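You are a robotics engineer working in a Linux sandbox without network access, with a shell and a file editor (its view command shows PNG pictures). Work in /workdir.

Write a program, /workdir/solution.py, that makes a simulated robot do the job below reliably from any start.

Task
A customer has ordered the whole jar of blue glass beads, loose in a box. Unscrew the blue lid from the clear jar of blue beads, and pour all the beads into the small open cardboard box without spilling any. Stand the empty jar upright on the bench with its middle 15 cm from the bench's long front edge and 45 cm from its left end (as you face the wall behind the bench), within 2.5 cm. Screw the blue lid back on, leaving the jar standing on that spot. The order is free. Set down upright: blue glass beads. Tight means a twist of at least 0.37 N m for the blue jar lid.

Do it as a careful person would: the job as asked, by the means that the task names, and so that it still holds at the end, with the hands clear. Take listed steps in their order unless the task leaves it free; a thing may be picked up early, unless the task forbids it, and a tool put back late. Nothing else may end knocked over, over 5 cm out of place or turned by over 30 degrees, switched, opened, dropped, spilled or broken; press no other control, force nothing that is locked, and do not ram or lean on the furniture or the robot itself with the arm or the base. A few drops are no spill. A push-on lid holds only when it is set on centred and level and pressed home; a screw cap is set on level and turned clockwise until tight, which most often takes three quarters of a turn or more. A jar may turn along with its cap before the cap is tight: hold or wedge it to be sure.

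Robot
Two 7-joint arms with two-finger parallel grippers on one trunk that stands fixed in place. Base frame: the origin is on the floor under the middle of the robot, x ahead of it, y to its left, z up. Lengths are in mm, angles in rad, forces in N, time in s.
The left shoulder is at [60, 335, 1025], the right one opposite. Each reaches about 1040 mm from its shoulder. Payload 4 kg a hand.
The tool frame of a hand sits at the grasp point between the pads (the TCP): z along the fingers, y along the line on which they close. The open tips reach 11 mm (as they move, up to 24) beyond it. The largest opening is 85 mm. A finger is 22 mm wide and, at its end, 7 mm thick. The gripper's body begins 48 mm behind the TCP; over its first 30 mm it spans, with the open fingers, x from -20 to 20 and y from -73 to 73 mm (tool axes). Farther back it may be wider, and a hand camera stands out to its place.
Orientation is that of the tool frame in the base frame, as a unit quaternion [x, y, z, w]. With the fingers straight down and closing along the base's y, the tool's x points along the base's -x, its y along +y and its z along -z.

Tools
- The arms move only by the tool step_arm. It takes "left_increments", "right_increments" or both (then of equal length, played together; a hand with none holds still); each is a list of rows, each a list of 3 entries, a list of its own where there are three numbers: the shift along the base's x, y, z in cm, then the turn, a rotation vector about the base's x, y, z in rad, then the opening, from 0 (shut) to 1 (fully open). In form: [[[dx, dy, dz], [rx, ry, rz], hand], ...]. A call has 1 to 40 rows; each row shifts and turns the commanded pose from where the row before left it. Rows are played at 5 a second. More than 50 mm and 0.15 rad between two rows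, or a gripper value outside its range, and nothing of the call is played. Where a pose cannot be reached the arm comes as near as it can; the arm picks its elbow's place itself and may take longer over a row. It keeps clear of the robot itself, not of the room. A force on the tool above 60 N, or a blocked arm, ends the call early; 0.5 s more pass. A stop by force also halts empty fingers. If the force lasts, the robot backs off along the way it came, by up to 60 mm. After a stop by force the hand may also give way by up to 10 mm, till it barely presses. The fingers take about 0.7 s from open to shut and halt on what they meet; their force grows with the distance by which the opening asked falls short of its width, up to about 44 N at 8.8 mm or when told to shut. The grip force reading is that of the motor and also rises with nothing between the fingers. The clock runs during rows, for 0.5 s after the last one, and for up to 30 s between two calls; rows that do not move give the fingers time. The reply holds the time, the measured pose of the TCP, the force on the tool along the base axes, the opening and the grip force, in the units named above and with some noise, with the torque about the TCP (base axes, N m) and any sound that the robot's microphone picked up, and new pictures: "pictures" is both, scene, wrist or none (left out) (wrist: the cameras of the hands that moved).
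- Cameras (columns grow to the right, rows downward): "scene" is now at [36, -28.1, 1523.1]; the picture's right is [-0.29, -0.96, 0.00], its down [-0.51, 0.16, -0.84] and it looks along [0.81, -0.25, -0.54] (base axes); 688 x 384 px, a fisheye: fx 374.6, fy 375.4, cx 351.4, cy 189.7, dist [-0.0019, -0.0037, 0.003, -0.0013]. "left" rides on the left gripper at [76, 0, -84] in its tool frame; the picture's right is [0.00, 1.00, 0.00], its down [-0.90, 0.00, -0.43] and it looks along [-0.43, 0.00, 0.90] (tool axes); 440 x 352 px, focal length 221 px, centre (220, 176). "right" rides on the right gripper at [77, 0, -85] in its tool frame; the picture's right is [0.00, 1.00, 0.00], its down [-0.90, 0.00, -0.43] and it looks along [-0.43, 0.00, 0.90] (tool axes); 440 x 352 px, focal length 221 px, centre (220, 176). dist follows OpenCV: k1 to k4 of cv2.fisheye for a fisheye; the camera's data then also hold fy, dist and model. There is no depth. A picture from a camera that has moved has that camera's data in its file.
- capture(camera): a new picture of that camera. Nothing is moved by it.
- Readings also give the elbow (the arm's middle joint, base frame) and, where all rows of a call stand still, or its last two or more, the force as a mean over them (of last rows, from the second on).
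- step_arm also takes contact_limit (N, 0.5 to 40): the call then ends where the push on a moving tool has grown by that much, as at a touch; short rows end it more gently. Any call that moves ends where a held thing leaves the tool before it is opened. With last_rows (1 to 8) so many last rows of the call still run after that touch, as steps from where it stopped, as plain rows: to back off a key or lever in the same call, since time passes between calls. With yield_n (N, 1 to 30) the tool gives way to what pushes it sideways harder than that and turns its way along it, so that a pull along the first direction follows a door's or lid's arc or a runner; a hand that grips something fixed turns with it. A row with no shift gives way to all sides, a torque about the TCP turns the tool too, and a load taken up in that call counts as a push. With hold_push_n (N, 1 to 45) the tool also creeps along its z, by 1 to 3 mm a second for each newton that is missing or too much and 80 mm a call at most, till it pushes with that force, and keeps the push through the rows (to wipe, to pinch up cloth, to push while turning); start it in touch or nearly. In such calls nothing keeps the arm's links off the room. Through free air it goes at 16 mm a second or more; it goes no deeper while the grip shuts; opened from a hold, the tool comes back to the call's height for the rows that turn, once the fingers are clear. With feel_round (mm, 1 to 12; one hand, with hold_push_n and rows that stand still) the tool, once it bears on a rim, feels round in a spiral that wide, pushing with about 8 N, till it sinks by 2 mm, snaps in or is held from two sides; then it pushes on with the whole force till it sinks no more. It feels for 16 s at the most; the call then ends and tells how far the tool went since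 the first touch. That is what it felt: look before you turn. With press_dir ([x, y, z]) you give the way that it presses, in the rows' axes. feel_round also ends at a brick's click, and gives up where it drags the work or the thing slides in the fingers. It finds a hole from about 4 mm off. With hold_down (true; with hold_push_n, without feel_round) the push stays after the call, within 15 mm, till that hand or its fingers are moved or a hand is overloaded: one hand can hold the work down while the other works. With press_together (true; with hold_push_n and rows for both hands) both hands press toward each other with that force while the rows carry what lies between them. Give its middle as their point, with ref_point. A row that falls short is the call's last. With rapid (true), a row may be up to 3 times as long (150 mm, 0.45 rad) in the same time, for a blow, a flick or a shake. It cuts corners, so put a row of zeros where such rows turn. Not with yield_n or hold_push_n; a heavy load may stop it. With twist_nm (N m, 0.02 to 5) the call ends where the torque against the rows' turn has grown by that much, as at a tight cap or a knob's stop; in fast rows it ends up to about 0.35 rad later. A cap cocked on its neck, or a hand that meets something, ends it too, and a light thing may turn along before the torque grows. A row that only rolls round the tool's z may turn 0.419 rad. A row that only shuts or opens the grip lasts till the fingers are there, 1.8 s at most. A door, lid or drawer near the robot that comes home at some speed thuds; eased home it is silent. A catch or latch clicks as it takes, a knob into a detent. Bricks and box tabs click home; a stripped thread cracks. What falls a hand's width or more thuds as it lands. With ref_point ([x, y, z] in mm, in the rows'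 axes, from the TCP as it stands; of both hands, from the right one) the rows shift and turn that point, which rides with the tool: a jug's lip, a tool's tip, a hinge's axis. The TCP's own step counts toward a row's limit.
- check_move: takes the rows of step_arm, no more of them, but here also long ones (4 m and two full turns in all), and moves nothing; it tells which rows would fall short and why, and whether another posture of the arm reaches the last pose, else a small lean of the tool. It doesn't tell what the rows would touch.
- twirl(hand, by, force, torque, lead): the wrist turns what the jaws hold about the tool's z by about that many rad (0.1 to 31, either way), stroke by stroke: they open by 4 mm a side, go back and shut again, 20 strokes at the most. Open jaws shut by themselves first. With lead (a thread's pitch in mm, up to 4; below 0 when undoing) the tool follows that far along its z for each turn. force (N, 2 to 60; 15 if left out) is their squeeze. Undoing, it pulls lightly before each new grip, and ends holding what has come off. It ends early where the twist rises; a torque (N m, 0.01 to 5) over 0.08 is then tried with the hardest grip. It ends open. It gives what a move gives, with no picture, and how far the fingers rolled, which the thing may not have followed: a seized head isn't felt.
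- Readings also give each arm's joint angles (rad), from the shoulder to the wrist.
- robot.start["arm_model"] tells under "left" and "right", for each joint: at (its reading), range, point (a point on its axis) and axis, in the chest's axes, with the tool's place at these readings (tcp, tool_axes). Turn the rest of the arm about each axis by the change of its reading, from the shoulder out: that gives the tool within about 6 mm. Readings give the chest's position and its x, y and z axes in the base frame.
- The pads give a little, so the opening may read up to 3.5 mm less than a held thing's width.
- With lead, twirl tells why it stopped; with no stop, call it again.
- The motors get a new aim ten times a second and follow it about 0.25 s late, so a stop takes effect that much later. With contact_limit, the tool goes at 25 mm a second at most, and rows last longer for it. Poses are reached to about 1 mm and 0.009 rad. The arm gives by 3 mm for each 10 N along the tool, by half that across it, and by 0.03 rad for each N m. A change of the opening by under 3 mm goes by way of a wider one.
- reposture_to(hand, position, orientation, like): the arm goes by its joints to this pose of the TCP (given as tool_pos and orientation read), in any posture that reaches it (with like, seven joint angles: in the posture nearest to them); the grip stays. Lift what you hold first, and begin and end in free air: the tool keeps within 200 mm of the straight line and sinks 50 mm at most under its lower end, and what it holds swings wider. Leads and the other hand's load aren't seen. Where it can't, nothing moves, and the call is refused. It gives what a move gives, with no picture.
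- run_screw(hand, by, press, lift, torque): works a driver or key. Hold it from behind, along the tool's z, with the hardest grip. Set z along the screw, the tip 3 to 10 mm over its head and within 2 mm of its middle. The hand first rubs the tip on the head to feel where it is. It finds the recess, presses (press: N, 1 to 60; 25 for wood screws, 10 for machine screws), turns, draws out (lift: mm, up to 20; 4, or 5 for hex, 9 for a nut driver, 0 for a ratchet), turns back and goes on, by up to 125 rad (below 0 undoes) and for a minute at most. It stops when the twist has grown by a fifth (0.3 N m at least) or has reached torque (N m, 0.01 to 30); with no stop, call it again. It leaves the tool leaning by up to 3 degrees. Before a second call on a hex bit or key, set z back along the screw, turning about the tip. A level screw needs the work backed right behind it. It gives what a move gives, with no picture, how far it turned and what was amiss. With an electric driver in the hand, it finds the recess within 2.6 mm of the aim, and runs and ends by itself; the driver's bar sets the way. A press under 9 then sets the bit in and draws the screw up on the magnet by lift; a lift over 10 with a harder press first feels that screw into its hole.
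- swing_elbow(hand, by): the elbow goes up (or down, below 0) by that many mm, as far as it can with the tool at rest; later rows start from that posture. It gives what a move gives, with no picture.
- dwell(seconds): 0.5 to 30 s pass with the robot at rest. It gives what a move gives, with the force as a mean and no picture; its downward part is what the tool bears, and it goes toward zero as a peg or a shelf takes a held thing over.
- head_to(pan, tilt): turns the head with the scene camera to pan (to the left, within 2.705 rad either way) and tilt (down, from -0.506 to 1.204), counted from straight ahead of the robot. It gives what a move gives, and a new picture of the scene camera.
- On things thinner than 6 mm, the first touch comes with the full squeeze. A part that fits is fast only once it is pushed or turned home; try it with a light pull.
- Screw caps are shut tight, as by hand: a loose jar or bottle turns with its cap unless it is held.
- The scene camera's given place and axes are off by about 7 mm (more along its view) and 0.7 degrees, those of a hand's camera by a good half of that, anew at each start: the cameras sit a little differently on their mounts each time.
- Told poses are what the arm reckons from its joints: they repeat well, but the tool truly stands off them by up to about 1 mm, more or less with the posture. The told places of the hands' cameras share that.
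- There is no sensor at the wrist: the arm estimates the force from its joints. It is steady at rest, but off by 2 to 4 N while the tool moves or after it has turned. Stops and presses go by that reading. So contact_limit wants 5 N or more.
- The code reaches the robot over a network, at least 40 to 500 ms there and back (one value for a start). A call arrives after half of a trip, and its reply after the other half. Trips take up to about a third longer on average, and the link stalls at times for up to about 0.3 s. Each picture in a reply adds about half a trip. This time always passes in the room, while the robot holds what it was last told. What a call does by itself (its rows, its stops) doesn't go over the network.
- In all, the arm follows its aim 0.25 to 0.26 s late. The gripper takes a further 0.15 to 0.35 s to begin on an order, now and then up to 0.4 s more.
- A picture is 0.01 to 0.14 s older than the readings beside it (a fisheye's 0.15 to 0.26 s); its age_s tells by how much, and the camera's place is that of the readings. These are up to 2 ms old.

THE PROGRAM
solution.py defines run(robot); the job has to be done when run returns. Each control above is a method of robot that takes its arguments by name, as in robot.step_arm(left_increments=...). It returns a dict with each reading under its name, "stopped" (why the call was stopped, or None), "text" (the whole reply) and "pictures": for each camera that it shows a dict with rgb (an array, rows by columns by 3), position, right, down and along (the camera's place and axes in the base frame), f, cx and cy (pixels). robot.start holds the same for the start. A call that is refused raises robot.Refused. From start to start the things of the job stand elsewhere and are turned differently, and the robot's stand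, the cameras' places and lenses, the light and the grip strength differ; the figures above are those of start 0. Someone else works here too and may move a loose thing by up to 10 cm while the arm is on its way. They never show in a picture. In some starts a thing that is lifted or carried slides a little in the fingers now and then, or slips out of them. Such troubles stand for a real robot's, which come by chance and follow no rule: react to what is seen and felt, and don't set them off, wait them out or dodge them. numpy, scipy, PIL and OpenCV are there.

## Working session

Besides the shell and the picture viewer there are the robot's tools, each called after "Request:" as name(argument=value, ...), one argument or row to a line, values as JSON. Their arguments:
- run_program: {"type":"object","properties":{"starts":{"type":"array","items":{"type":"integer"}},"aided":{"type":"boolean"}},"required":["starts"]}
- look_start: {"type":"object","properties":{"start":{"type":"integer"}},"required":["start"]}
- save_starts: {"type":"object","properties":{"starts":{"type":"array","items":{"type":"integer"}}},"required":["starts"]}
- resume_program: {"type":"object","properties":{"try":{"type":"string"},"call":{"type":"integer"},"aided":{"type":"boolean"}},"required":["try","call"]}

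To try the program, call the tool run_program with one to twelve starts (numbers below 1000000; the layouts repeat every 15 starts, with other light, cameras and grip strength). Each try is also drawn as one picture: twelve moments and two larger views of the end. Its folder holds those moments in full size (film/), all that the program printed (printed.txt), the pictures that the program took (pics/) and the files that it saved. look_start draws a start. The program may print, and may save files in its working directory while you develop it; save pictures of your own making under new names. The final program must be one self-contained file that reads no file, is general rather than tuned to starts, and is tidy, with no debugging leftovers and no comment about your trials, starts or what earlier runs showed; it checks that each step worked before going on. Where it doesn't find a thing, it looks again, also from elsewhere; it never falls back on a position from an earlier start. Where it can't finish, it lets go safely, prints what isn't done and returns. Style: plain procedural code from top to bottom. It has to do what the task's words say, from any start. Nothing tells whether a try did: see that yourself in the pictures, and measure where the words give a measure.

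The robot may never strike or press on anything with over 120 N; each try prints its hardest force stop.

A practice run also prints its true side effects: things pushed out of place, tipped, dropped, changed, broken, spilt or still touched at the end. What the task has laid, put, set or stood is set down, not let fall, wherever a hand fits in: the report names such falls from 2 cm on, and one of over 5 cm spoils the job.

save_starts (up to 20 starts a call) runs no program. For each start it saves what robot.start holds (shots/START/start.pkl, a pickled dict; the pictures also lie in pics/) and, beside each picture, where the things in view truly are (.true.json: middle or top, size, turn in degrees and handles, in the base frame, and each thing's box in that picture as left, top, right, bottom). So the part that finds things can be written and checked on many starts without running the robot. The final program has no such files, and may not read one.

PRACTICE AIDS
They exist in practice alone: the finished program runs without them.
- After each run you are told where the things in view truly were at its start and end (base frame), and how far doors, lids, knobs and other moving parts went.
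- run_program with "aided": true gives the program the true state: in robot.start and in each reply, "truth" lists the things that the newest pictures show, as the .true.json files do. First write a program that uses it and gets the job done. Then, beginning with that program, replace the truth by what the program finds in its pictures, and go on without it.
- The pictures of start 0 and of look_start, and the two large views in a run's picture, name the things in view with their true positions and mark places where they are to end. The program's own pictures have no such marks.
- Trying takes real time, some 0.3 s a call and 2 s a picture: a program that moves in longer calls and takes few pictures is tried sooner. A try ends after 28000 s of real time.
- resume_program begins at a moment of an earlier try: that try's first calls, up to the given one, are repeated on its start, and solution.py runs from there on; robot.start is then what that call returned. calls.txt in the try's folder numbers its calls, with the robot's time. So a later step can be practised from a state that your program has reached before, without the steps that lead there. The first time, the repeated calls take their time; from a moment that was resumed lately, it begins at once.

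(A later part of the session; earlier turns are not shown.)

View /workdir/w/a.png

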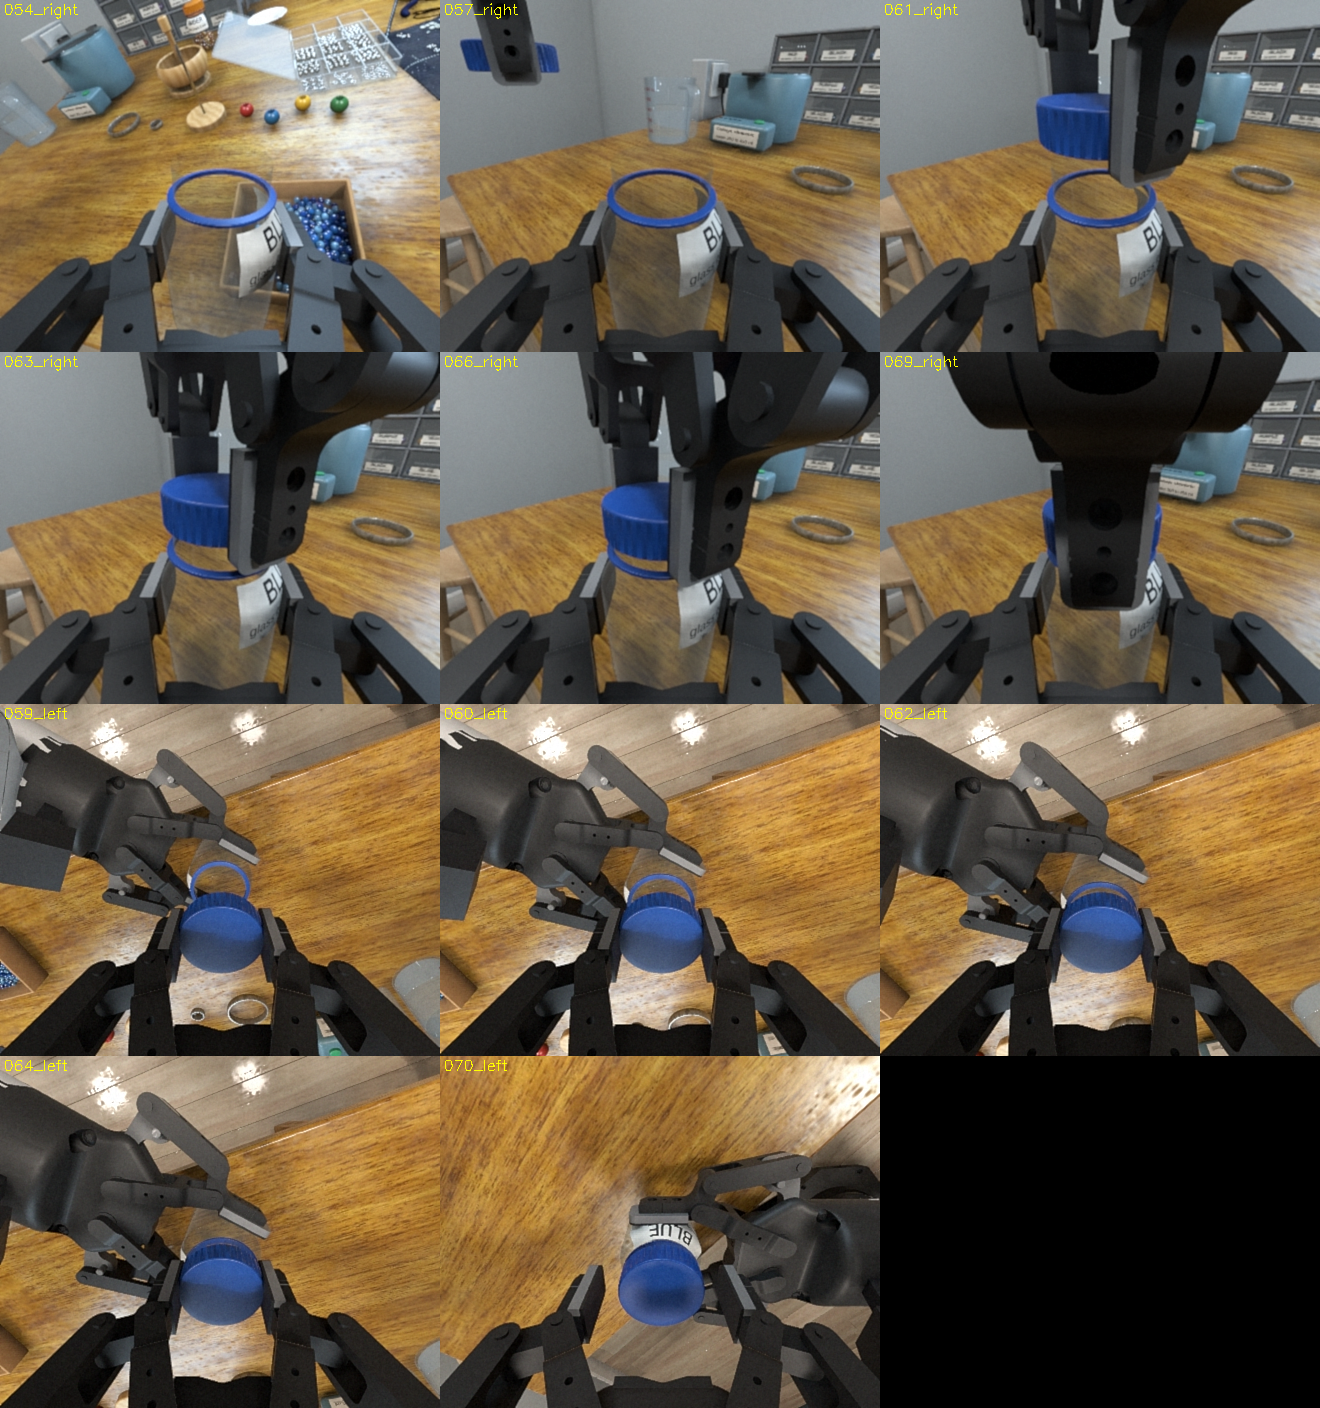

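```bash
cd /workdir; cat > w/shim.py <<'E'


# ---------------------------------------------------------------- development logging
import pickle as _pk
_inner = run
class _Log:
    def __init__(s, robot):
        s.r = robot; s.start = robot.start; s.Refused = robot.Refused; s.n = 0; s.log = []
        s.rec('start', {}, robot.start)
    def rec(s, name, kw, r):
        import traceback
        where = '>'.join(f.name for f in traceback.extract_stack() if f.filename == __file__ and f.name not in ('rec', 'call', 'run', '__init__', 'follow'))
        tr = {}
        for x in r.get('truth', []) or []:
            if x['name'] in ('blue bead jar', 'blue jar lid', 'gift box', 'bench front strip'): tr[x['name']] = x
        hands = [h for h in ('left', 'right') if h + '_increments' in kw or kw.get('hand') == h]
        line = f"#{s.n} {r.get('t')} {name} {where} " + ' '.join(f'{k}={v}' for k, v in kw.items() if 'increments' not in k and k not in ('pictures', 'orientation', 'like', 'position', 'hand'))
        for h in hands:
            if h + '_tool_pos' in r: line += f" | {h[0]} {r[h+'_tool_pos']} F{r[h+'_ft_force']} w{r[h+'_grip_width']}/{r[h+'_grip_force']}"
        if r.get('stopped'): line += ' STOP ' + r['stopped']
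        for l in r.get('text', '').split('\n'):
            if not l.startswith(('t:', 'chest', 'head', 'left', 'right', 'stopped', 'pictures')) and l.strip() and name != 'capture': line += ' ; ' + l[:200]
        for k, n in (('blue bead jar', 'J'), ('blue jar lid', 'L'), ('gift box', 'B')):
            if k in tr: line += f" {n}{[int(v) for v in tr[k]['centre']]}/{int(tr[k]['yaw'])}/{tr[k]['tilt']}"
        print(line)
        s.log.append(dict(n=s.n, name=name, where=where, truth=tr, pics=r.get('pictures') or {}, r={k: v for k, v in r.items() if k not in ('pictures', 'truth', 'arm_model')}))
        s.n += 1
    def __getattr__(s, name):
        def call(**kw):
            r = getattr(s.r, name)(**kw); s.rec(name, kw, r); return r
        return call
def run(robot):
    L = _Log(robot)
    try: _inner(L)
    finally:
        for e in L.log:
            e['pics'] = {c: {**p, 'rgb': cv2.imencode('.png', np.ascontiguousarray(p['rgb']))[1]} for c, p in e['pics'].items()}
        _pk.dump(L.log, open('log.pkl', 'wb'))
E
cat > w/p1.py <<'E'
import cv2
import numpy as np
from scipy.spatial.transform import Rotation

UP = np.array([0, 0, 1.0])
S = {"aim": {}, "grip": {"left": 1.0, "right": 1.0}, "true": {}}

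def note(r):
    S["now"] = r
    for x in r.get("truth", []) or []: S["true"][x["name"]] = x
    return r
def true(n): return np.array(S["true"][n]["centre"], float)
def pose(h):
    return np.array(S["now"][h + "_tool_pos"], float), Rotation.from_quat(S["now"][h + "_orientation"]).as_matrix()
def axes(yaw, pitch, roll=0.0):
    z = np.array([np.cos(yaw) * np.cos(pitch), np.sin(yaw) * np.cos(pitch), -np.sin(pitch)])
    y = np.array([np.sin(yaw), -np.cos(yaw), 0])
    return np.c_[np.cross(y, z), y, z] @ Rotation.from_rotvec([0, 0, roll]).as_matrix()
def follow(h, poses, rest=1, **kw):
    rows = []; p, r = S["aim"][h]
    for P, R in poses:
        rows.append([((P - p) / 10).tolist(), Rotation.from_matrix(R @ r.T).as_rotvec().tolist(), S["grip"][h]]); p, r = P, R
    rows += [[[0, 0, 0], [0, 0, 0], S["grip"][h]]] * rest
    S["aim"][h] = (p, r)
    for i in range(0, len(rows), 40):
        rep = note(S["robot"].step_arm(**{h + "_increments": rows[i:i + 40]}, **kw))
        if rep["stopped"]:
            S["aim"][h] = pose(h)
            if "force" not in rep["stopped"]:
                look("right"); look("left"); look("scene"); note(S["robot"].dwell(seconds=2)); look("right"); look("left"); look("scene")
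                raise RuntimeError("stop")
            break
    return rep
def glide(h, P=None, R=None, v=25, w=0.1, **kw):
    p, r = S["aim"][h]
    P = p if P is None else np.array(P, float); R = r if R is None else R
    d = P - p; rv = Rotation.from_matrix(R @ r.T).as_rotvec()
    n = max(1, int(np.ceil(max(np.linalg.norm(d) / v, np.linalg.norm(rv) / w))))
    return follow(h, [(p + d * k / n, Rotation.from_rotvec(rv * k / n).as_matrix() @ r) for k in range(1, n + 1)], **kw)
def grip(h, g):
    S["grip"][h] = g
    return follow(h, [], rest=2)
def look(c): return note({**S["now"], **S["robot"].capture(camera=c)})
def reposture(h, P, R, like):
    note(S["robot"].reposture_to(hand=h, position=[float(x) for x in P], orientation=Rotation.from_matrix(R).as_quat().tolist(), like=like))
    S["aim"][h] = (np.array(P, float), R)
def bearing(p): return np.arctan2(p[1] + 335, p[0] - 60)
def roll_to(a):
    p, r = S["aim"]["left"]
    j = S["now"]["left_joint angles"][6]
    cur = Rotation.from_matrix(axes(0, np.pi / 2).T @ r).as_rotvec()[2]
    cur += 2 * np.pi * round((j - cur) / 2 / np.pi)
    n = int(abs(a - cur) / 0.3) + 1
    follow("left", [(p, r @ Rotation.from_rotvec([0, 0, (a - cur) * k / n]).as_matrix()) for k in range(1, n + 1)])
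def pour_pose(B, yaw, pitch, th, hg, back=20):
    R = axes(yaw, pitch, th); a = R[:, 0]
    d = -UP + a[2] * a; d /= np.linalg.norm(d)
    lip = (93 - hg) * a + 19 * d
    pts = [(x, 28 * np.cos(t), 28 * np.sin(t)) for x in (-hg, 72 - hg) for t in np.linspace(0, 6.28, 16)]
    pts += [(93 - hg, 21 * np.cos(t), 21 * np.sin(t)) for t in np.linspace(0, 6.28, 16)]
    pts += [(x, y * s, z) for s in (-1, 1) for x, y, z in ((11, 36, 20), (-11, 36, 20), (14, 50, -25), (-14, 50, -25), (20, 70, -50), (-20, 70, -50), (53, 40, -78), (-53, 40, -78), (95, 18, -70))]
    low = (np.array(pts) @ R.T)[:, 2].min()
    P = np.array([B[0], B[1], 0]) - back * axes(yaw, 0)[:, 1] - lip; P[2] = 795 - low
    return P, R
def survey():
    reposture("left", [540, 370, 1050], axes(0, 0.96), [0, 0.5, 0, 1.5, 0, 0.6, 0])
    reposture("right", [540, -130, 1050], axes(0, 0.96), [0.5, 0.5, 0, 1.5, -0.5, 0.6, 0])
    look("left"); look("right")
    note(S["robot"].head_to(pan=0.1, tilt=0.75))
def take():
    for back, up in ((130, 30), (70, 0), (35, 0), (0, 0)):
        for _ in range(4):
            J = true("blue bead jar"); R = axes(bearing(J), 0.44)
            glide("right", np.r_[J[:2], 813 + up] - R[:, 2] * back, R, v=25 if back > 50 else 12); look("right")
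            if np.linalg.norm(true("blue bead jar") - J) < 5: break
            print("MOVED"); glide("right", np.r_[J[:2], 843] - R[:, 2] * 130)
    grip("right", 0); look("right")
def carry(W):
    p, r = S["aim"]["right"]
    glide("right", p + 14 * UP, v=6); look("right")
    glide("right", np.r_[W[:2], 827], axes(bearing(W), 0.44), v=15); look("right")
    glide("right", np.r_[W[:2], 812], v=4, contact_limit=10)
    grip("right", 1); look("right")
def level(W):
    glide("right", np.r_[W[:2], 817], axes(bearing(W), 0)); look("right")
    grip("right", 0); look("right")
def unscrew(W):
    S["grip"]["left"] = 0.8
    glide("left", np.r_[W[:2] + [-20, 30], 940], axes(0, np.pi / 2), v=30); look("left")
    J = true("blue bead jar")
    glide("left", np.r_[J[:2], 900]); roll_to(1.57); look("left"); roll_to(-1.57); look("left"); roll_to(0.8); look("left")
    glide("left", np.r_[J[:2], 863], v=8, contact_limit=8); look("left"); look("right")
    note(S["robot"].twirl(hand="left", by=-12, force=30, lead=-3)); S["aim"]["left"] = pose("left"); S["grip"]["left"] = 0
    look("left"); look("right")
    glide("left", np.r_[J[:2], 908], v=8); look("left"); look("right")
    roll_to(0); look("left")
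    glide("left", np.r_[W[:2] + [0, 130], 908], v=20); glide("left", np.r_[W[:2] + [0, 130], 795], v=20); look("left"); look("right")
def pour(W):
    p, r = S["aim"]["right"]
    glide("right", p + 14 * UP, v=6); look("right")
    B = true("gift box"); yaw = bearing(B)
    P, R = pour_pose(B, yaw, 0.4, 0.35, 57)
    glide("right", np.r_[P[:2] + [0, 110], 856], axes(bearing(P + [0, 110, 0]), 0.2), v=18); look("right"); look("scene")
    for th in (20, 35, 50, 65, 80):
        B = true("gift box"); yaw = bearing(B)
        glide("right", *pour_pose(B, yaw, 0.4, np.radians(th), 57), v=15); look("right")
    B = true("gift box")
    for a, b in ((80, 96), (96, 120), (120, 150)):
        follow("right", [pour_pose(B, yaw, 0.4, t, 57) for t in np.radians(np.arange(a + 2, b + 1, 2 if a < 90 else 1.25))], rest=3); look("right")
    follow("right", [pour_pose(B, yaw, 0.4, t, 57) for t in np.radians(np.arange(145, 19, -5))]); look("right")
    glide("right", np.r_[P[:2] + [0, 110], 856], axes(bearing(P + [0, 110, 0]), 0), v=18); look("right")
    glide("right", np.r_[W[:2], 831], axes(bearing(W), 0), v=18); look("right")
    glide("right", np.r_[W[:2], 816], v=4, contact_limit=10); look("right")
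    grip("right", 0.85); look("right"); glide("right", np.r_[W[:2], 817]); grip("right", 0); look("right")
def screw(W):
    look("left")
    glide("left", np.r_[W[:2] + [0, 130], 908], v=20)
    J = true("blue bead jar")
    glide("left", np.r_[J[:2], 908], v=20); look("left"); look("right")
    glide("left", np.r_[J[:2], 885], v=8); look("left"); look("right")
    glide("left", np.r_[J[:2], 873], v=3, contact_limit=8)
    follow("left", [], rest=10, hold_push_n=6); look("right")
    note(S["robot"].twirl(hand="left", by=12, force=30, lead=3, torque=0.7)); S["aim"]["left"] = pose("left"); S["grip"]["left"] = 0.8
    look("left"); look("right")
    glide("left", np.r_[J[:2], 908], v=10); look("left"); look("right")
    glide("left", np.r_[J[:2] + [-80, 100], 1000], v=30); roll_to(0); look("right")
def run(robot):
    S["robot"] = robot; note(robot.start)
    for h in ("left", "right"): S["aim"][h] = pose(h)
    survey()
    st = np.array(S["true"]["bench front strip"]["top"]); front = st[0] - 130; goal = st[:2] + [20, 500]
    W = np.array([min(front + 100, 757), 290.0])
    take(); carry(W); level(W); unscrew(W); pour(W); screw(W)
    grip("right", 1); look("right"); glide("right", np.r_[W, 813], axes(bearing(W), 0.44)); look("right"); grip("right", 0)
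    carry(goal)
    p, r = S["aim"]["right"]
    glide("right", p - 70 * r[:, 2], v=15); look("right")
    glide("right", [540, -130, 1050], axes(0, 0.96), v=35); glide("left", [540, 370, 1050], axes(0, 0.96), v=35)
    look("left"); look("right"); look("scene")
E
cat w/p1.py w/shim.py > solution.py
```

```text
(no output)
```

Request:
run_program(
  starts=[1,4],
  aided=true,
)

```text
start 1: the program ran to its end; ended at 221 s after 123 calls; force stops 0; side effects: none; picture: runs/008_start1/film.png
truly, at the start (base frame, mm): blue bead jar middle [710.0, 76.0, 806.0], turned 7.0 degrees; gift box middle [793.0, -90.0, 775.0], turned -122.0 degrees; bench front strip top [780.0, -350.0, 760.0], turned -90.0 degrees; blue jar lid middle [710.0, 76.0, 849.0], turned 7.0 degrees
truly, at the end (base frame, mm): blue bead jar middle [801.0, 151.0, 806.0], turned 11.0 degrees; gift box middle [793.0, -90.0, 775.0], turned -122.0 degrees; bench front strip top [780.0, -350.0, 760.0], turned -90.0 degrees; blue jar lid middle [801.0, 151.0, 849.0], turned -37.0 degrees
truly, parts that move: findings box lid turns from 0 (shut) to 150 (open) degrees: 150 at the start, 150 to 150 on the way, 150 at the end; spinner bowl turns from 0 (shut) to 360 (open) degrees: -0 at the start, -0 to -0 on the way, -0 at the end; cleaner start button slides from 0 (shut) to 2 (open) mm: -0 at the start, -0 to -0 on the way, -0 at the end; cleaner lid turns from 0 (shut) to 105 (open) degrees: -0 at the start, -0 to -0 on the way, -0 at the end
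tep_arm grip  | r [750.9, 290.0, 817.7] F[-1.6, -0.5, 3.0] w84.8/0.0 J[751, 290, 806]/19/0 L[751, 290, 849]/-28/0 B[793, -90, 775]/-122/0
#106 None capture look camera=right J[751, 290, 806]/19/0 L[751, 290, 849]/-28/0 B[793, -90, 775]/-122/0
#107 202.9 step_arm glide  | r [750.8, 290.0, 814.1] F[-1.8, -0.5, 1.7] w84.8/0.0 J[751, 290, 806]/19/0 L[751, 290, 849]/-28/0 B[793, -90, 775]/-122/0
#108 None capture look camera=right J[751, 290, 806]/19/0 L[751, 290, 849]/-28/0 B[793, -90, 775]/-122/0
#109 205.1 step_arm grip  | r [750.6, 289.9, 813.6] F[-1.3, -1.4, 2.1] w55.2/44.2 J[751, 290, 806]/20/0 L[751, 290, 849]/-28/0 B[793, -90, 775]/-122/0
#110 206.5 step_arm carry>glide  | r [751.4, 290.4, 828.3] F[-1.0, 0.6, 1.7] w55.2/43.9 J[751, 291, 821]/20/0 L[751, 291, 863]/-28/0 B[793, -90, 775]/-122/0
#111 None capture carry>look camera=right J[751, 291, 821]/20/0 L[751, 291, 863]/-28/0 B[793, -90, 775]/-122/0
#112 209.5 step_arm carry>glide  | r [800.9, 150.3, 827.7] F[-1.2, -0.6, 1.9] w55.2/44.3 J[801, 151, 821]/11/0 L[801, 151, 863]/-37/0 B[793, -90, 775]/-122/0
#113 None capture carry>look camera=right J[801, 151, 821]/11/0 L[801, 151, 863]/-37/0 B[793, -90, 775]/-122/0
#114 211.2 step_arm carry>glide contact_limit=10 | r [801.1, 150.6, 813.6] F[0.7, -0.5, 0.5] w55.2/44.4 J[801, 151, 807]/11/0 L[801, 151, 849]/-37/0 B[793, -90, 775]/-122/0
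#115 212.8 step_arm carry>grip  | r [800.8, 150.1, 812.7] F[-0.8, -0.1, 0.4] w84.8/0.1 J[801, 151, 806]/11/0 L[801, 151, 849]/-37/0 B[793, -90, 775]/-122/0
#116 None capture carry>look camera=right J[801, 151, 806]/11/0 L[801, 151, 849]/-37/0 B[793, -90, 775]/-122/0
#117 214.7 step_arm glide  | r [747.9, 115.4, 842.5] F[0.9, 0.9, 0.5] w84.8/0.0 J[801, 151, 806]/11/0 L[801, 151, 849]/-37/0 B[793, -90, 775]/-122/0
#118 None capture look camera=right J[801, 151, 806]/11/0 L[801, 151, 849]/-37/0 B[793, -90, 775]/-122/0
#119 217.8 step_arm glide  | r [541.0, -130.1, 1050.4] F[-0.6, -1.6, 0.4] w84.8/0.0 J[801, 151, 806]/11/0 L[801, 151, 849]/-37/0 B[793, -90, 775]/-122/0
#120 220.1 step_arm glide  | l [540.8, 370.2, 1049.5] F[-0.8, -0.3, 1.0] w68.4/0.2 J[801, 151, 806]/11/0 L[801, 151, 849]/-37/0 B[793, -90, 775]/-122/0
#121 None capture look camera=left J[801, 151, 806]/11/0 L[801, 151, 849]/-37/0 B[793, -90, 775]/-122/0
#122 None capture look camera=right J[801, 151, 806]/11/0 L[801, 151, 849]/-37/0 B[793, -90, 775]/-122/0
#123 None capture look camera=scene J[801, 151, 806]/11/0 L[801, 151, 849]/-37/0 B[793, -90, 775]/-122/0

start 4: the program ran to its end; ended at 233 s after 123 calls; force stops 0; side effects: none; picture: runs/008_start4/film.png
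truly, at the start (base frame, mm): blue bead jar middle [810.0, 190.0, 806.0], turned -150.0 degrees; gift box middle [780.0, 34.0, 775.0], turned -93.0 degrees; bench front strip top [830.0, -350.0, 760.0], turned -90.0 degrees
truly, at the end (base frame, mm): blue bead jar middle [859.0, 153.0, 806.0], turned -166.0 degrees; gift box middle [797.0, 3.0, 775.0], turned -78.0 degrees; bench front strip top [830.0, -350.0, 760.0], turned -90.0 degrees; blue jar lid middle [859.0, 153.0, 849.0], turned 158.0 degrees
truly, parts that move: spinner bowl turns from 0 (shut) to 360 (open) degrees: -0 at the start, -0 to -0 on the way, -0 at the end; findings box lid turns from 0 (shut) to 150 (open) degrees: 150 at the start, 150 to 150 on the way, 150 at the end; cleaner start button slides from 0 (shut) to 2 (open) mm: -0 at the start, -0 to -0 on the way, -0 at the end; cleaner lid turns from 0 (shut) to 105 (open) degrees: -0 at the start, -0 to -0 on the way, -0 at the end
, 775]/-78/0
#105 210.9 step_arm grip  | r [757.5, 289.7, 815.9] F[1.0, 1.2, 0.5] w85.1/0.0 J[765, 295, 806]/-156/0 L[765, 295, 849]/168/0 B[797, 3, 775]/-78/0
#106 None capture look camera=right J[765, 295, 806]/-156/0 L[765, 295, 849]/168/0 B[797, 3, 775]/-78/0
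#107 213.0 step_arm glide  | r [757.6, 289.7, 811.9] F[3.1, 0.0, -1.4] w85.1/0.0 J[765, 295, 806]/-156/0 L[765, 295, 849]/168/0 B[797, 3, 775]/-78/0
#108 None capture look camera=right J[765, 295, 806]/-156/0 L[765, 295, 849]/168/0 B[797, 3, 775]/-78/0
#109 215.4 step_arm grip  | r [757.7, 289.7, 812.1] F[2.8, -0.6, -1.5] w54.5/46.9 J[765, 295, 806]/-156/0 L[765, 295, 849]/168/0 B[797, 3, 775]/-78/0
#110 216.9 step_arm carry>glide  | r [757.6, 289.5, 825.9] F[1.9, 0.9, -2.3] w54.5/46.4 J[765, 295, 820]/-156/0 L[765, 295, 863]/168/0 B[797, 3, 775]/-78/0
#111 None capture carry>look camera=right J[765, 295, 820]/-156/0 L[765, 295, 863]/168/0 B[797, 3, 775]/-78/0
#112 220.4 step_arm carry>glide  | r [851.1, 148.9, 826.2] F[2.1, 2.3, -3.4] w54.5/46.2 J[859, 153, 820]/-166/0 L[859, 152, 863]/158/0 B[797, 3, 775]/-78/0
#113 None capture carry>look camera=right J[859, 153, 820]/-166/0 L[859, 153, 863]/158/0 B[797, 3, 775]/-78/0
#114 222.3 step_arm carry>glide contact_limit=10 | r [851.6, 149.0, 812.2] F[2.3, 0.1, 2.2] w54.5/46.3 J[859, 153, 806]/-166/0 L[859, 152, 849]/158/0 B[797, 3, 775]/-78/0
#115 223.8 step_arm carry>grip  | r [851.6, 149.0, 811.2] F[1.1, -0.6, 0.2] w85.1/0.0 J[859, 153, 806]/-166/0 L[859, 153, 849]/158/0 B[797, 3, 775]/-78/0
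#116 None capture carry>look camera=right J[859, 153, 806]/-166/0 L[859, 153, 849]/158/0 B[797, 3, 775]/-78/0
#117 225.9 step_arm glide  | r [797.2, 115.8, 841.2] F[1.7, 1.1, -0.4] w85.1/0.1 J[859, 153, 806]/-166/0 L[859, 153, 849]/158/0 B[797, 3, 775]/-78/0
#118 None capture look camera=right J[859, 153, 806]/-166/0 L[859, 153, 849]/158/0 B[797, 3, 775]/-78/0
#119 229.5 step_arm glide  | r [540.6, -131.0, 1048.5] F[1.3, 1.9, -0.8] w85.1/0.1 J[859, 153, 806]/-166/0 L[859, 153, 849]/158/0 B[797, 3, 775]/-78/0
#120 231.7 step_arm glide  | l [539.8, 370.5, 1050.3] F[1.6, -1.9, -0.3] w67.6/0.0 J[859, 153, 806]/-166/0 L[859, 153, 849]/158/0 B[797, 3, 775]/-78/0
#121 None capture look camera=left J[859, 153, 806]/-166/0 L[859, 153, 849]/158/0 B[797, 3, 775]/-78/0
#122 None capture look camera=right J[859, 153, 806]/-166/0 L[859, 153, 849]/158/0 B[797, 3, 775]/-78/0
#123 None capture look camera=scene J[859, 153, 806]/-166/0 L[859, 153, 849]/158/0 B[797, 3, 775]/-78/0
```

```bash
cd /workdir; ls runs; grep -E 'STOP|MOVED|twirl' runs/00[89]*/printed.txt | cut -c1-330
```

```text
002_start1
003_start0
004_start0
005_start0
006_start0
007_start0
008_start1
008_start4
runs/008_start1/printed.txt:#39 94.6 twirl unscrew by=-12 force=30 lead=-3 | l [749.9, 290.9, 872.2] F[-2.5, 1.7, -2.6] w47.2/44.5 STOP it has come off its thread and is still held ; fingers rolled: -6.65 ; strokes: 4 J[750, 291, 807]/17/0 L[750, 291, 858]/39/0 B[793, -90, 775]/-122/0
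runs/008_start1/printed.txt:#96 193.5 twirl screw by=12 force=30 lead=3 torque=0.7 | l [750.7, 290.1, 859.7] F[1.3, 0.1, -1.3] w69.6/0.1 STOP the twist at the wrist rose to the torque asked for ; fingers rolled: 4.538 ; strokes: 4 J[751, 290, 807]/19/0 L[751, 290, 849]/-28/0 B[793, -90, 775]/-122/0
runs/008_start4/printed.txt:#39 98.9 twirl unscrew by=-12 force=30 lead=-3 | l [758.1, 290.3, 873.0] F[-4.8, 0.2, -2.4] w47.1/45.9 STOP it has come off its thread and is still held ; fingers rolled: -6.65 ; strokes: 4 J[758, 290, 807]/-145/0 L[759, 290, 857]/-121/0 B[780, 34, 775]/-93/0
runs/008_start4/printed.txt:#78 153.8 step_arm pour>glide contact_limit=10 | r [761.5, 293.5, 850.6] F[0.7, -0.6, 1.5] w40.0/44.1 STOP stopped in row 5 (right hand): the force on the tool changed by as much as was asked; the commanded pose now lies on the row's line, as far along as the tool got J[765, 294, 807]/-153/2 L[757, 42
runs/008_start4/printed.txt:#96 202.6 twirl screw by=12 force=30 lead=3 torque=0.7 | l [765.3, 294.7, 865.5] F[-1.7, 0.7, -1.0] w69.7/0.1 STOP the twist at the wrist rose to the torque asked for ; fingers rolled: 4.363 ; strokes: 4 J[765, 295, 807]/-156/0 L[765, 295, 849]/168/0 B[797, 3, 775]/-78/0
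```

```bash
cd /workdir; grep -E 'step_arm|twirl' runs/008_start4/printed.txt | sed -n '18,52p' | sed 's/step_arm //; s/F\[[^]]*\]//' | cut -c1-250; python3 - <<'E'
import pickle,cv2,numpy as np
open('w/lg.py','w').write('''
import pickle,cv2,numpy as np,glob,sys
def load(run):
    L=pickle.load(open(glob.glob(f'/workdir/runs/{run}/log.pkl')[0],'rb'))
    for e in L:
        for c,p in e['pics'].items(): p['rgb']=cv2.imdecode(p['rgb'],1)
    return L
def show(ims,cols,sc=1,out='/workdir/w/a.png'):
    o=[]
    for t,im in ims:
        W,H=int(440*sc),int(352*sc)
        if im.ndim==2: im=np.dstack([im]*3)
        s=min(W/im.shape[1],H/im.shape[0]); im=cv2.resize(np.ascontiguousarray(im[:,:,::-1]),None,fx=s,fy=s,interpolation=cv2.INTER_CUBIC if s>1 else cv2.INTER_AREA)
        c=np.zeros((H,W,3),np.uint8); c[:im.shape[0],:im.shape[1]]=im[:H,:W]
        cv2.putText(c,str(t),(3,14),0,0.5,(0,255,255),1); o.append(c)
    while len(o)%cols: o.append(o[0]*0)
    cv2.imwrite(out,np.vstack([np.hstack(o[i:i+cols]) for i in range(0,len(o),cols)]))
if __name__=='__main__':
    L=load(sys.argv[1]); ns=[int(x) for x in sys.argv[4:]]
    show([(f"{e['n']} {c}",p['rgb']) for e in L if e['n'] in ns for c,p in e['pics'].items()],int(sys.argv[2]),float(sys.argv[3]))
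''')
E
python3 w/lg.py 008_start4 4 0.75 3 4 5 $(seq 51 80)
```

```text
#39 98.9 twirl unscrew by=-12 force=30 lead=-3 | l [758.1, 290.3, 873.0]  w47.1/45.9 STOP it has come off its thread and is still held ; fingers rolled: -6.65 ; strokes: 4 J[758, 290, 807]/-145/0 L[759, 290, 857]/-121/0 B[780, 34, 775]/-93/0
#42 101.3 unscrew>glide  | l [759.0, 290.0, 908.2]  w46.7/46.2 J[758, 290, 807]/-145/0 L[759, 290, 893]/-121/0 B[780, 34, 775]/-93/0
#45 105.3 unscrew>roll_to  | l [759.3, 290.0, 908.6]  w46.7/45.5 J[758, 290, 807]/-145/0 L[759, 290, 893]/82/0 B[780, 34, 775]/-93/0
#47 107.8 unscrew>glide  | l [756.4, 419.9, 908.0]  w46.7/45.0 J[758, 290, 807]/-145/0 L[756, 420, 893]/82/0 B[780, 34, 775]/-93/0
#48 109.9 unscrew>glide  | l [756.1, 420.3, 795.8]  w46.7/45.3 J[758, 290, 807]/-145/0 L[756, 420, 780]/82/0 B[780, 34, 775]/-93/0
#51 113.0 pour>glide  | r [756.7, 290.5, 835.7]  w50.4/45.4 J[758, 290, 806]/-152/0 L[756, 420, 780]/82/0 B[780, 34, 775]/-93/0
#53 115.5 pour>glide  | r [736.7, 170.8, 856.8]  w40.0/47.0 J[735, 169, 813]/-158/3 L[757, 420, 780]/82/0 B[780, 34, 775]/-93/0
#56 118.5 pour>glide  | r [736.7, 60.3, 859.4]  w40.0/46.1 J[722, 68, 819]/-171/24 L[756, 420, 780]/82/0 B[787, 15, 775]/-83/0
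#58 120.2 pour>glide  | r [746.7, 54.1, 857.6]  w40.0/46.4 J[729, 72, 822]/-173/37 L[757, 420, 780]/82/0 B[787, 15, 775]/-83/0
#60 121.9 pour>glide  | r [749.6, 61.2, 851.5]  w40.0/46.0 J[731, 88, 823]/-172/50 L[757, 420, 780]/82/0 B[787, 15, 775]/-83/0
#62 123.6 pour>glide  | r [753.2, 65.7, 843.5]  w40.0/46.2 J[735, 99, 824]/-170/64 L[757, 420, 780]/82/0 B[787, 15, 775]/-83/0
#64 125.4 pour>glide  | r [758.2, 65.9, 843.2]  w40.0/46.4 J[743, 105, 834]/-167/78 L[756, 420, 780]/82/0 B[787, 15, 775]/-83/0
#66 128.5 pour  | r [763.7, 63.4, 841.8]  w40.0/46.3 J[753, 105, 843]/-162/92 L[756, 420, 780]/82/0 B[787, 15, 775]/-83/0
#68 133.8 pour  | r [771.7, 55.2, 841.1]  w40.0/45.4 J[769, 94, 859]/-154/114 L[756, 420, 780]/82/0 B[787, 15, 775]/-83/0
#70 140.2 pour  | r [778.1, 38.3, 852.9]  w39.6/44.0 J[788, 66, 885]/-143/138 L[756, 420, 780]/82/0 B[787, 15, 775]/-83/0
#72 146.5 pour  | r [744.3, 43.2, 859.1]  w39.6/44.1 J[729, 51, 819]/-172/24 L[756, 420, 780]/82/0 B[797, 3, 775]/-78/0
#74 149.2 pour>glide  | r [735.3, 170.6, 856.3]  w39.6/43.9 J[741, 174, 813]/-158/8 L[757, 420, 780]/82/0 B[797, 3, 775]/-78/0
#76 151.8 pour>glide  | r [759.3, 290.5, 851.1]  w40.0/43.6 J[764, 292, 808]/-153/5 L[756, 420, 781]/82/0 B[797, 3, 775]/-78/0
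#78 153.8 pour>glide contact_limit=10 | r [761.5, 293.5, 850.6]  w40.0/44.1 STOP stopped in row 5 (right hand): the force on the tool changed by as much as was asked; the commanded pose now lies on the row's line, as far along as the tool got J[765, 
#80 155.8 pour>grip  | r [761.4, 293.3, 849.5]  w72.9/0.1 J[766, 294, 806]/-154/0 L[757, 420, 780]/82/0 B[797, 3, 775]/-78/0
#82 157.3 pour>glide  | r [757.9, 289.5, 815.7]  w72.9/0.0 J[766, 294, 806]/-154/0 L[757, 420, 780]/82/0 B[797, 3, 775]/-78/0
#83 159.7 pour>grip  | r [757.7, 289.6, 816.0]  w54.1/46.3 J[766, 295, 807]/-153/0 L[757, 420, 780]/82/0 B[797, 3, 775]/-78/0
#86 162.3 screw>glide  | l [756.4, 419.9, 908.8]  w46.7/45.4 J[766, 295, 807]/-153/0 L[756, 420, 893]/82/0 B[797, 3, 775]/-78/0
#87 164.6 screw>glide  | l [765.6, 294.9, 908.3]  w46.7/45.3 J[766, 295, 807]/-153/0 L[766, 295, 893]/82/0 B[797, 3, 775]/-78/0
#90 166.6 screw>glide  | l [765.7, 294.9, 885.8]  w46.7/45.2 J[766, 295, 807]/-153/0 L[766, 295, 870]/82/0 B[797, 3, 775]/-78/0
#93 168.9 screw>glide contact_limit=8 | l [765.8, 294.7, 873.9]  w46.7/45.6 J[766, 295, 807]/-153/0 L[766, 295, 858]/82/0 B[797, 3, 775]/-78/0
#94 171.6 screw hold_push_n=6 | l [766.0, 295.0, 867.4]  w46.7/45.5 J[766, 295, 806]/-153/0 L[766, 295, 852]/82/0 B[797, 3, 775]/-78/0
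#96 202.6 twirl screw by=12 force=30 lead=3 torque=0.7 | l [765.3, 294.7, 865.5]  w69.7/0.1 STOP the twist at the wrist rose to the torque asked for ; fingers rolled: 4.363 ; strokes: 4 J[765, 295, 807]/-156/0 L[765, 295, 849]/168/0 B[797, 3, 775]/-7
#99 204.9 screw>glide  | l [765.5, 295.6, 908.1]  w67.6/0.1 J[765, 295, 807]/-156/0 L[765, 295, 849]/168/0 B[797, 3, 775]/-78/0
#102 207.5 screw>glide  | l [686.4, 396.0, 1000.2]  w67.6/0.0 J[765, 295, 807]/-156/0 L[765, 295, 849]/168/0 B[797, 3, 775]/-78/0
#103 208.9 screw>roll_to  | l [685.9, 396.1, 1000.2]  w67.6/0.0 J[765, 295, 807]/-156/0 L[765, 295, 849]/168/0 B[797, 3, 775]/-78/0
#105 210.9 grip  | r [757.5, 289.7, 815.9]  w85.1/0.0 J[765, 295, 806]/-156/0 L[765, 295, 849]/168/0 B[797, 3, 775]/-78/0
#107 213.0 glide  | r [757.6, 289.7, 811.9]  w85.1/0.0 J[765, 295, 806]/-156/0 L[765, 295, 849]/168/0 B[797, 3, 775]/-78/0
#109 215.4 grip  | r [757.7, 289.7, 812.1]  w54.5/46.9 J[765, 295, 806]/-156/0 L[765, 295, 849]/168/0 B[797, 3, 775]/-78/0
#110 216.9 carry>glide  | r [757.6, 289.5, 825.9]  w54.5/46.4 J[765, 295, 820]/-156/0 L[765, 295, 863]/168/0 B[797, 3, 775]/-78/0
```

View /workdir/w/a.png

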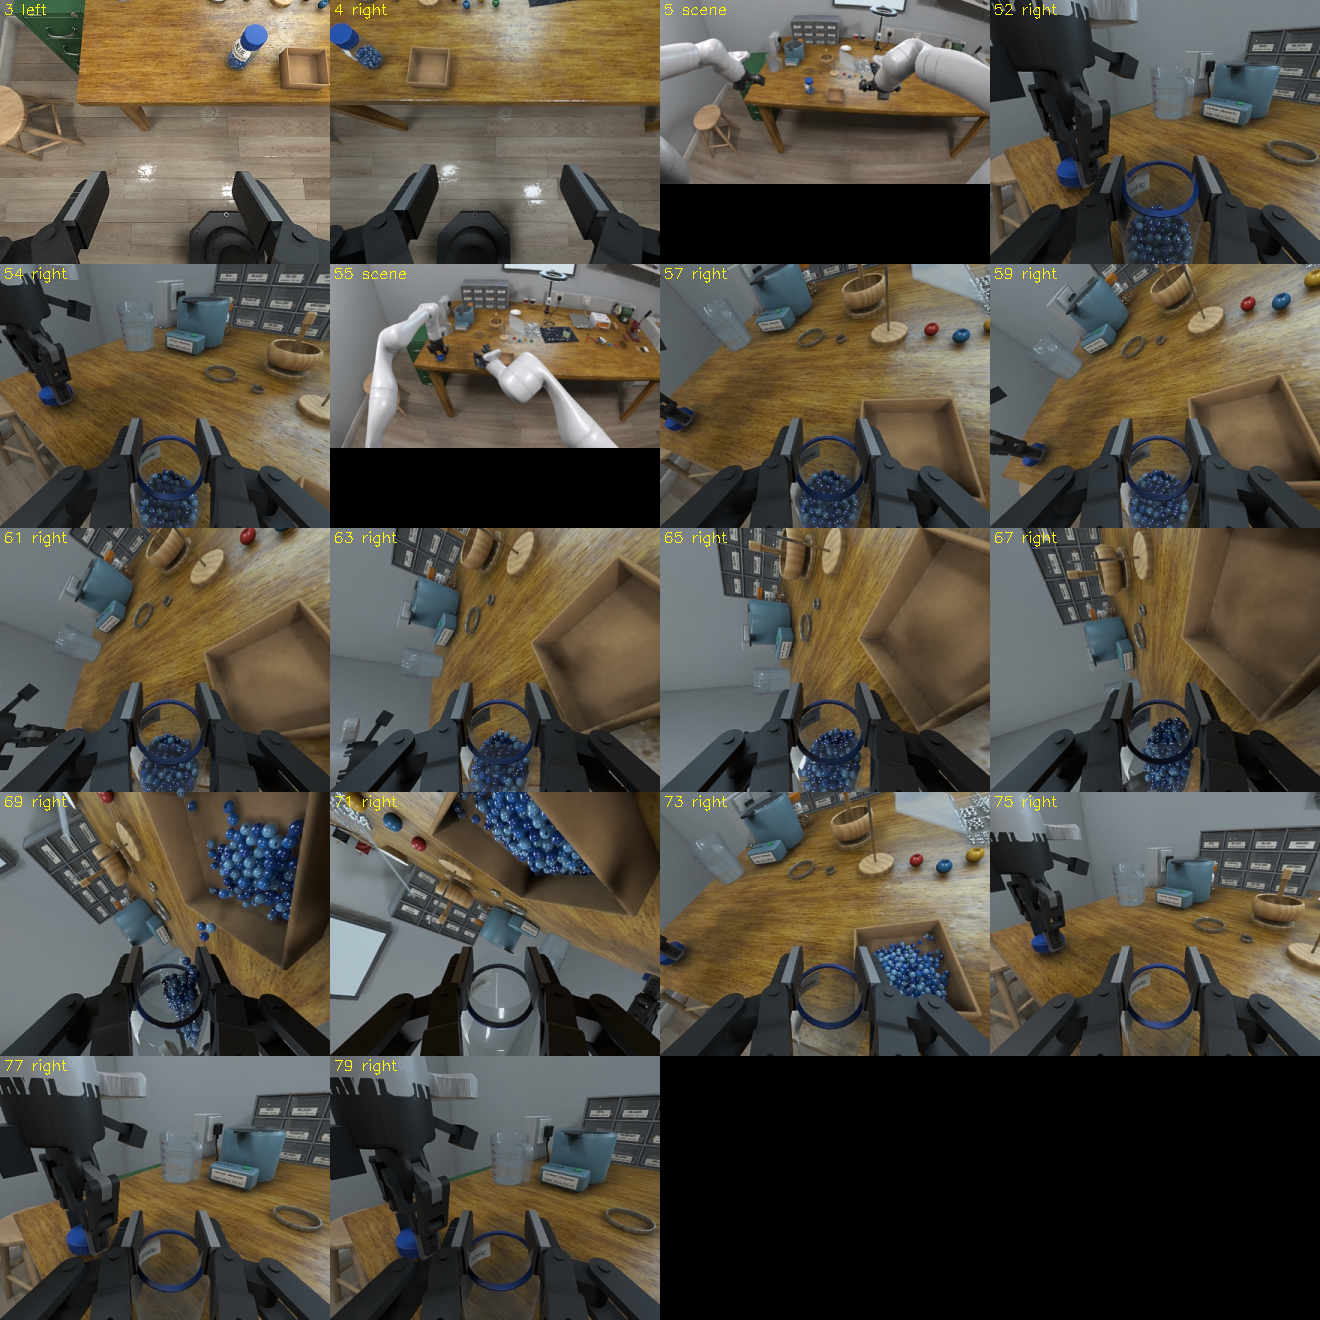

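```bash
cd /workdir; python3 - <<'E'
import sys; sys.path.insert(0,'w')
from lg import *
for run in ('008_start4','008_start1'):
    L=load(run); print(run)
    for e in L[20:54]:
        r=e['r']
        if 'right_tool_pos' in r and (e['n'] in (22,23,25,27,36,39,42,48,51,53)): print(e['n'],r['t'],e['where'],r['right_tool_pos'],r['right_orientation'],r['right_ft_force'],r['right_grip_width'],e['truth']['blue bead jar']['centre'],e['truth']['blue bead jar']['yaw'])
L=load('008_start4')
show([(e['n'],e['pics']['right']['rgb'][100:352,70:385]) for e in L if e['n'] in (26,28,38,41,44,50) and 'right' in e['pics']],3,1)
E
```

```text
008_start4
23 41.6 level>glide [756.8, 289.9, 817.0] [0.66, 0.254, 0.66, -0.253] [0.2, 1.3, 0.9] 85.1 [759.0, 290.0, 806.0] -143.0
25 44.0 level>grip [756.6, 289.9, 816.7] [0.66, 0.254, 0.659, -0.254] [-0.3, 0.7, 0.8] 55.2 [759.0, 290.0, 807.0] -143.0
27 47.1 unscrew>glide [756.5, 289.9, 816.7] [0.661, 0.254, 0.66, -0.253] [-0.9, 1.4, 1.5] 55.2 [759.0, 290.0, 807.0] -143.0
36 61.8 unscrew>glide [756.6, 289.9, 816.7] [0.66, 0.255, 0.659, -0.254] [-0.8, 0.8, 1.4] 55.2 [759.0, 290.0, 807.0] -143.0
39 98.9 unscrew [756.5, 290.0, 817.1] [0.66, 0.254, 0.66, -0.254] [0.0, -0.3, 1.7] 54.7 [758.0, 290.0, 807.0] -145.0
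42 101.3 unscrew>glide [756.5, 290.0, 817.1] [0.661, 0.254, 0.66, -0.253] [-0.7, 0.3, 1.5] 54.7 [758.0, 290.0, 807.0] -145.0
48 109.9 unscrew>glide [756.5, 290.0, 817.1] [0.66, 0.255, 0.659, -0.254] [1.7, 0.2, 0.8] 54.7 [758.0, 290.0, 807.0] -145.0
51 113.0 pour>glide [756.7, 290.5, 835.7] [0.66, 0.254, 0.66, -0.254] [0.9, -0.4, 4.1] 50.4 [758.0, 290.0, 806.0] -152.0
53 115.5 pour>glide [736.7, 170.8, 856.8] [0.735, 0.244, 0.599, -0.201] [0.1, 0.9, -1.6] 40.0 [735.0, 169.0, 813.0] -158.0
008_start1
23 39.9 level>glide [750.4, 290.6, 817.7] [0.659, 0.255, 0.659, -0.255] [-0.9, 0.3, 1.1] 85.2 [750.0, 291.0, 806.0] 17.0
25 42.1 level>grip [750.2, 290.5, 817.1] [0.66, 0.254, 0.66, -0.255] [-0.5, 0.0, 0.9] 55.2 [750.0, 291.0, 806.0] 17.0
27 44.9 unscrew>glide [750.1, 290.6, 817.1] [0.66, 0.254, 0.66, -0.255] [-0.4, 0.0, 1.9] 55.2 [750.0, 291.0, 807.0] 17.0
36 58.2 unscrew>glide [750.2, 290.5, 817.1] [0.66, 0.254, 0.66, -0.254] [-0.9, 0.8, 2.6] 55.2 [750.0, 291.0, 806.0] 17.0
39 94.6 unscrew [750.0, 290.6, 817.4] [0.66, 0.255, 0.66, -0.254] [-2.0, 1.3, 1.5] 55.2 [750.0, 291.0, 807.0] 17.0
42 96.7 unscrew>glide [750.0, 290.5, 817.4] [0.66, 0.255, 0.66, -0.254] [-2.2, 1.1, 0.9] 55.2 [750.0, 291.0, 807.0] 17.0
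48 104.7 unscrew>glide [750.0, 290.6, 817.4] [0.66, 0.254, 0.66, -0.255] [-0.3, 0.6, 1.1] 55.2 [750.0, 291.0, 807.0] 17.0
51 106.4 pour>glide [750.0, 290.4, 831.1] [0.66, 0.255, 0.659, -0.254] [-1.4, 0.3, -1.4] 55.2 [750.0, 291.0, 821.0] 17.0
53 110.2 pour>glide [755.8, 53.8, 857.0] [0.75, 0.198, 0.611, -0.16] [-0.8, 0.7, -1.7] 55.2 [754.0, 53.0, 847.0] 4.0
```

View /workdir/w/a.png

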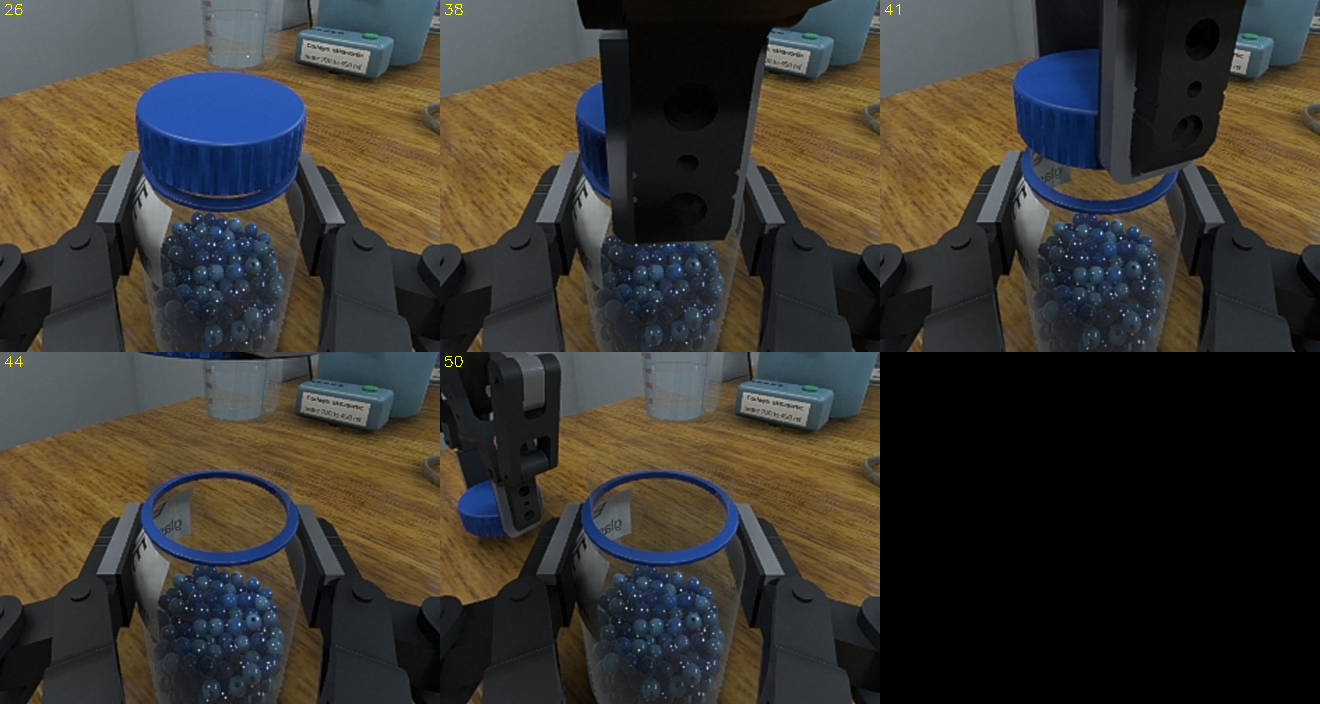

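```bash
cd /workdir; python3 - <<'E'
s=open('w/p1.py').read()
s=s[:s.index('def survey')]+'''
def run(robot):
    S["robot"] = robot; note(robot.start)
    for h in ("left", "right"): S["aim"][h] = pose(h)
    reposture("left", [540, 370, 1060], axes(0, 0.8), [0, 0.5, 0, 1.5, 0, 0.6, 0])
    reposture("right", [540, -130, 1060], axes(0, 0.8), [0.5, 0.5, 0, 1.5, -0.5, 0.6, 0])
    look("left"); look("right")
    note(robot.head_to(pan=0.0, tilt=0.75))
    st = np.array(S["true"]["bench front strip"]["top"]); front = st[0] - 130; left = st[1] + 950
    glide("left", [front + 10, left - 110, 1000], axes(0, 1.12), v=45, w=0.14); look("left")
    B = true("gift box"); R = axes(bearing(B), 0.8)
    glide("right", B - R[:, 2] * 190 + [0, 0, 40], R, v=45, w=0.14); look("right")
    for back, up in ((130, 30), (70, 0), (35, 0)):
        J = true("blue bead jar"); R = axes(bearing(J), 0.52)
        glide("right", np.r_[J[:2], 805 + up] - R[:, 2] * back, R, v=40, w=0.14); look("right")
    glide("right", np.r_[J[:2], 860] - R[:, 2] * 130, R, v=40)
    S["grip"]["right"] = 0.65
    B = true("gift box"); yaw = bearing(B)
    for th in (35, 55):
        P, R = pour_pose(B, yaw, 0.4, np.radians(th), 45)
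        glide("right", P + [0, 0, 20], R, v=40, w=0.14); look("right")
'''
open('w/p2.py','w').write(s)
E
cat w/p2.py w/shim.py > solution.py
```

```text
(no output)
```

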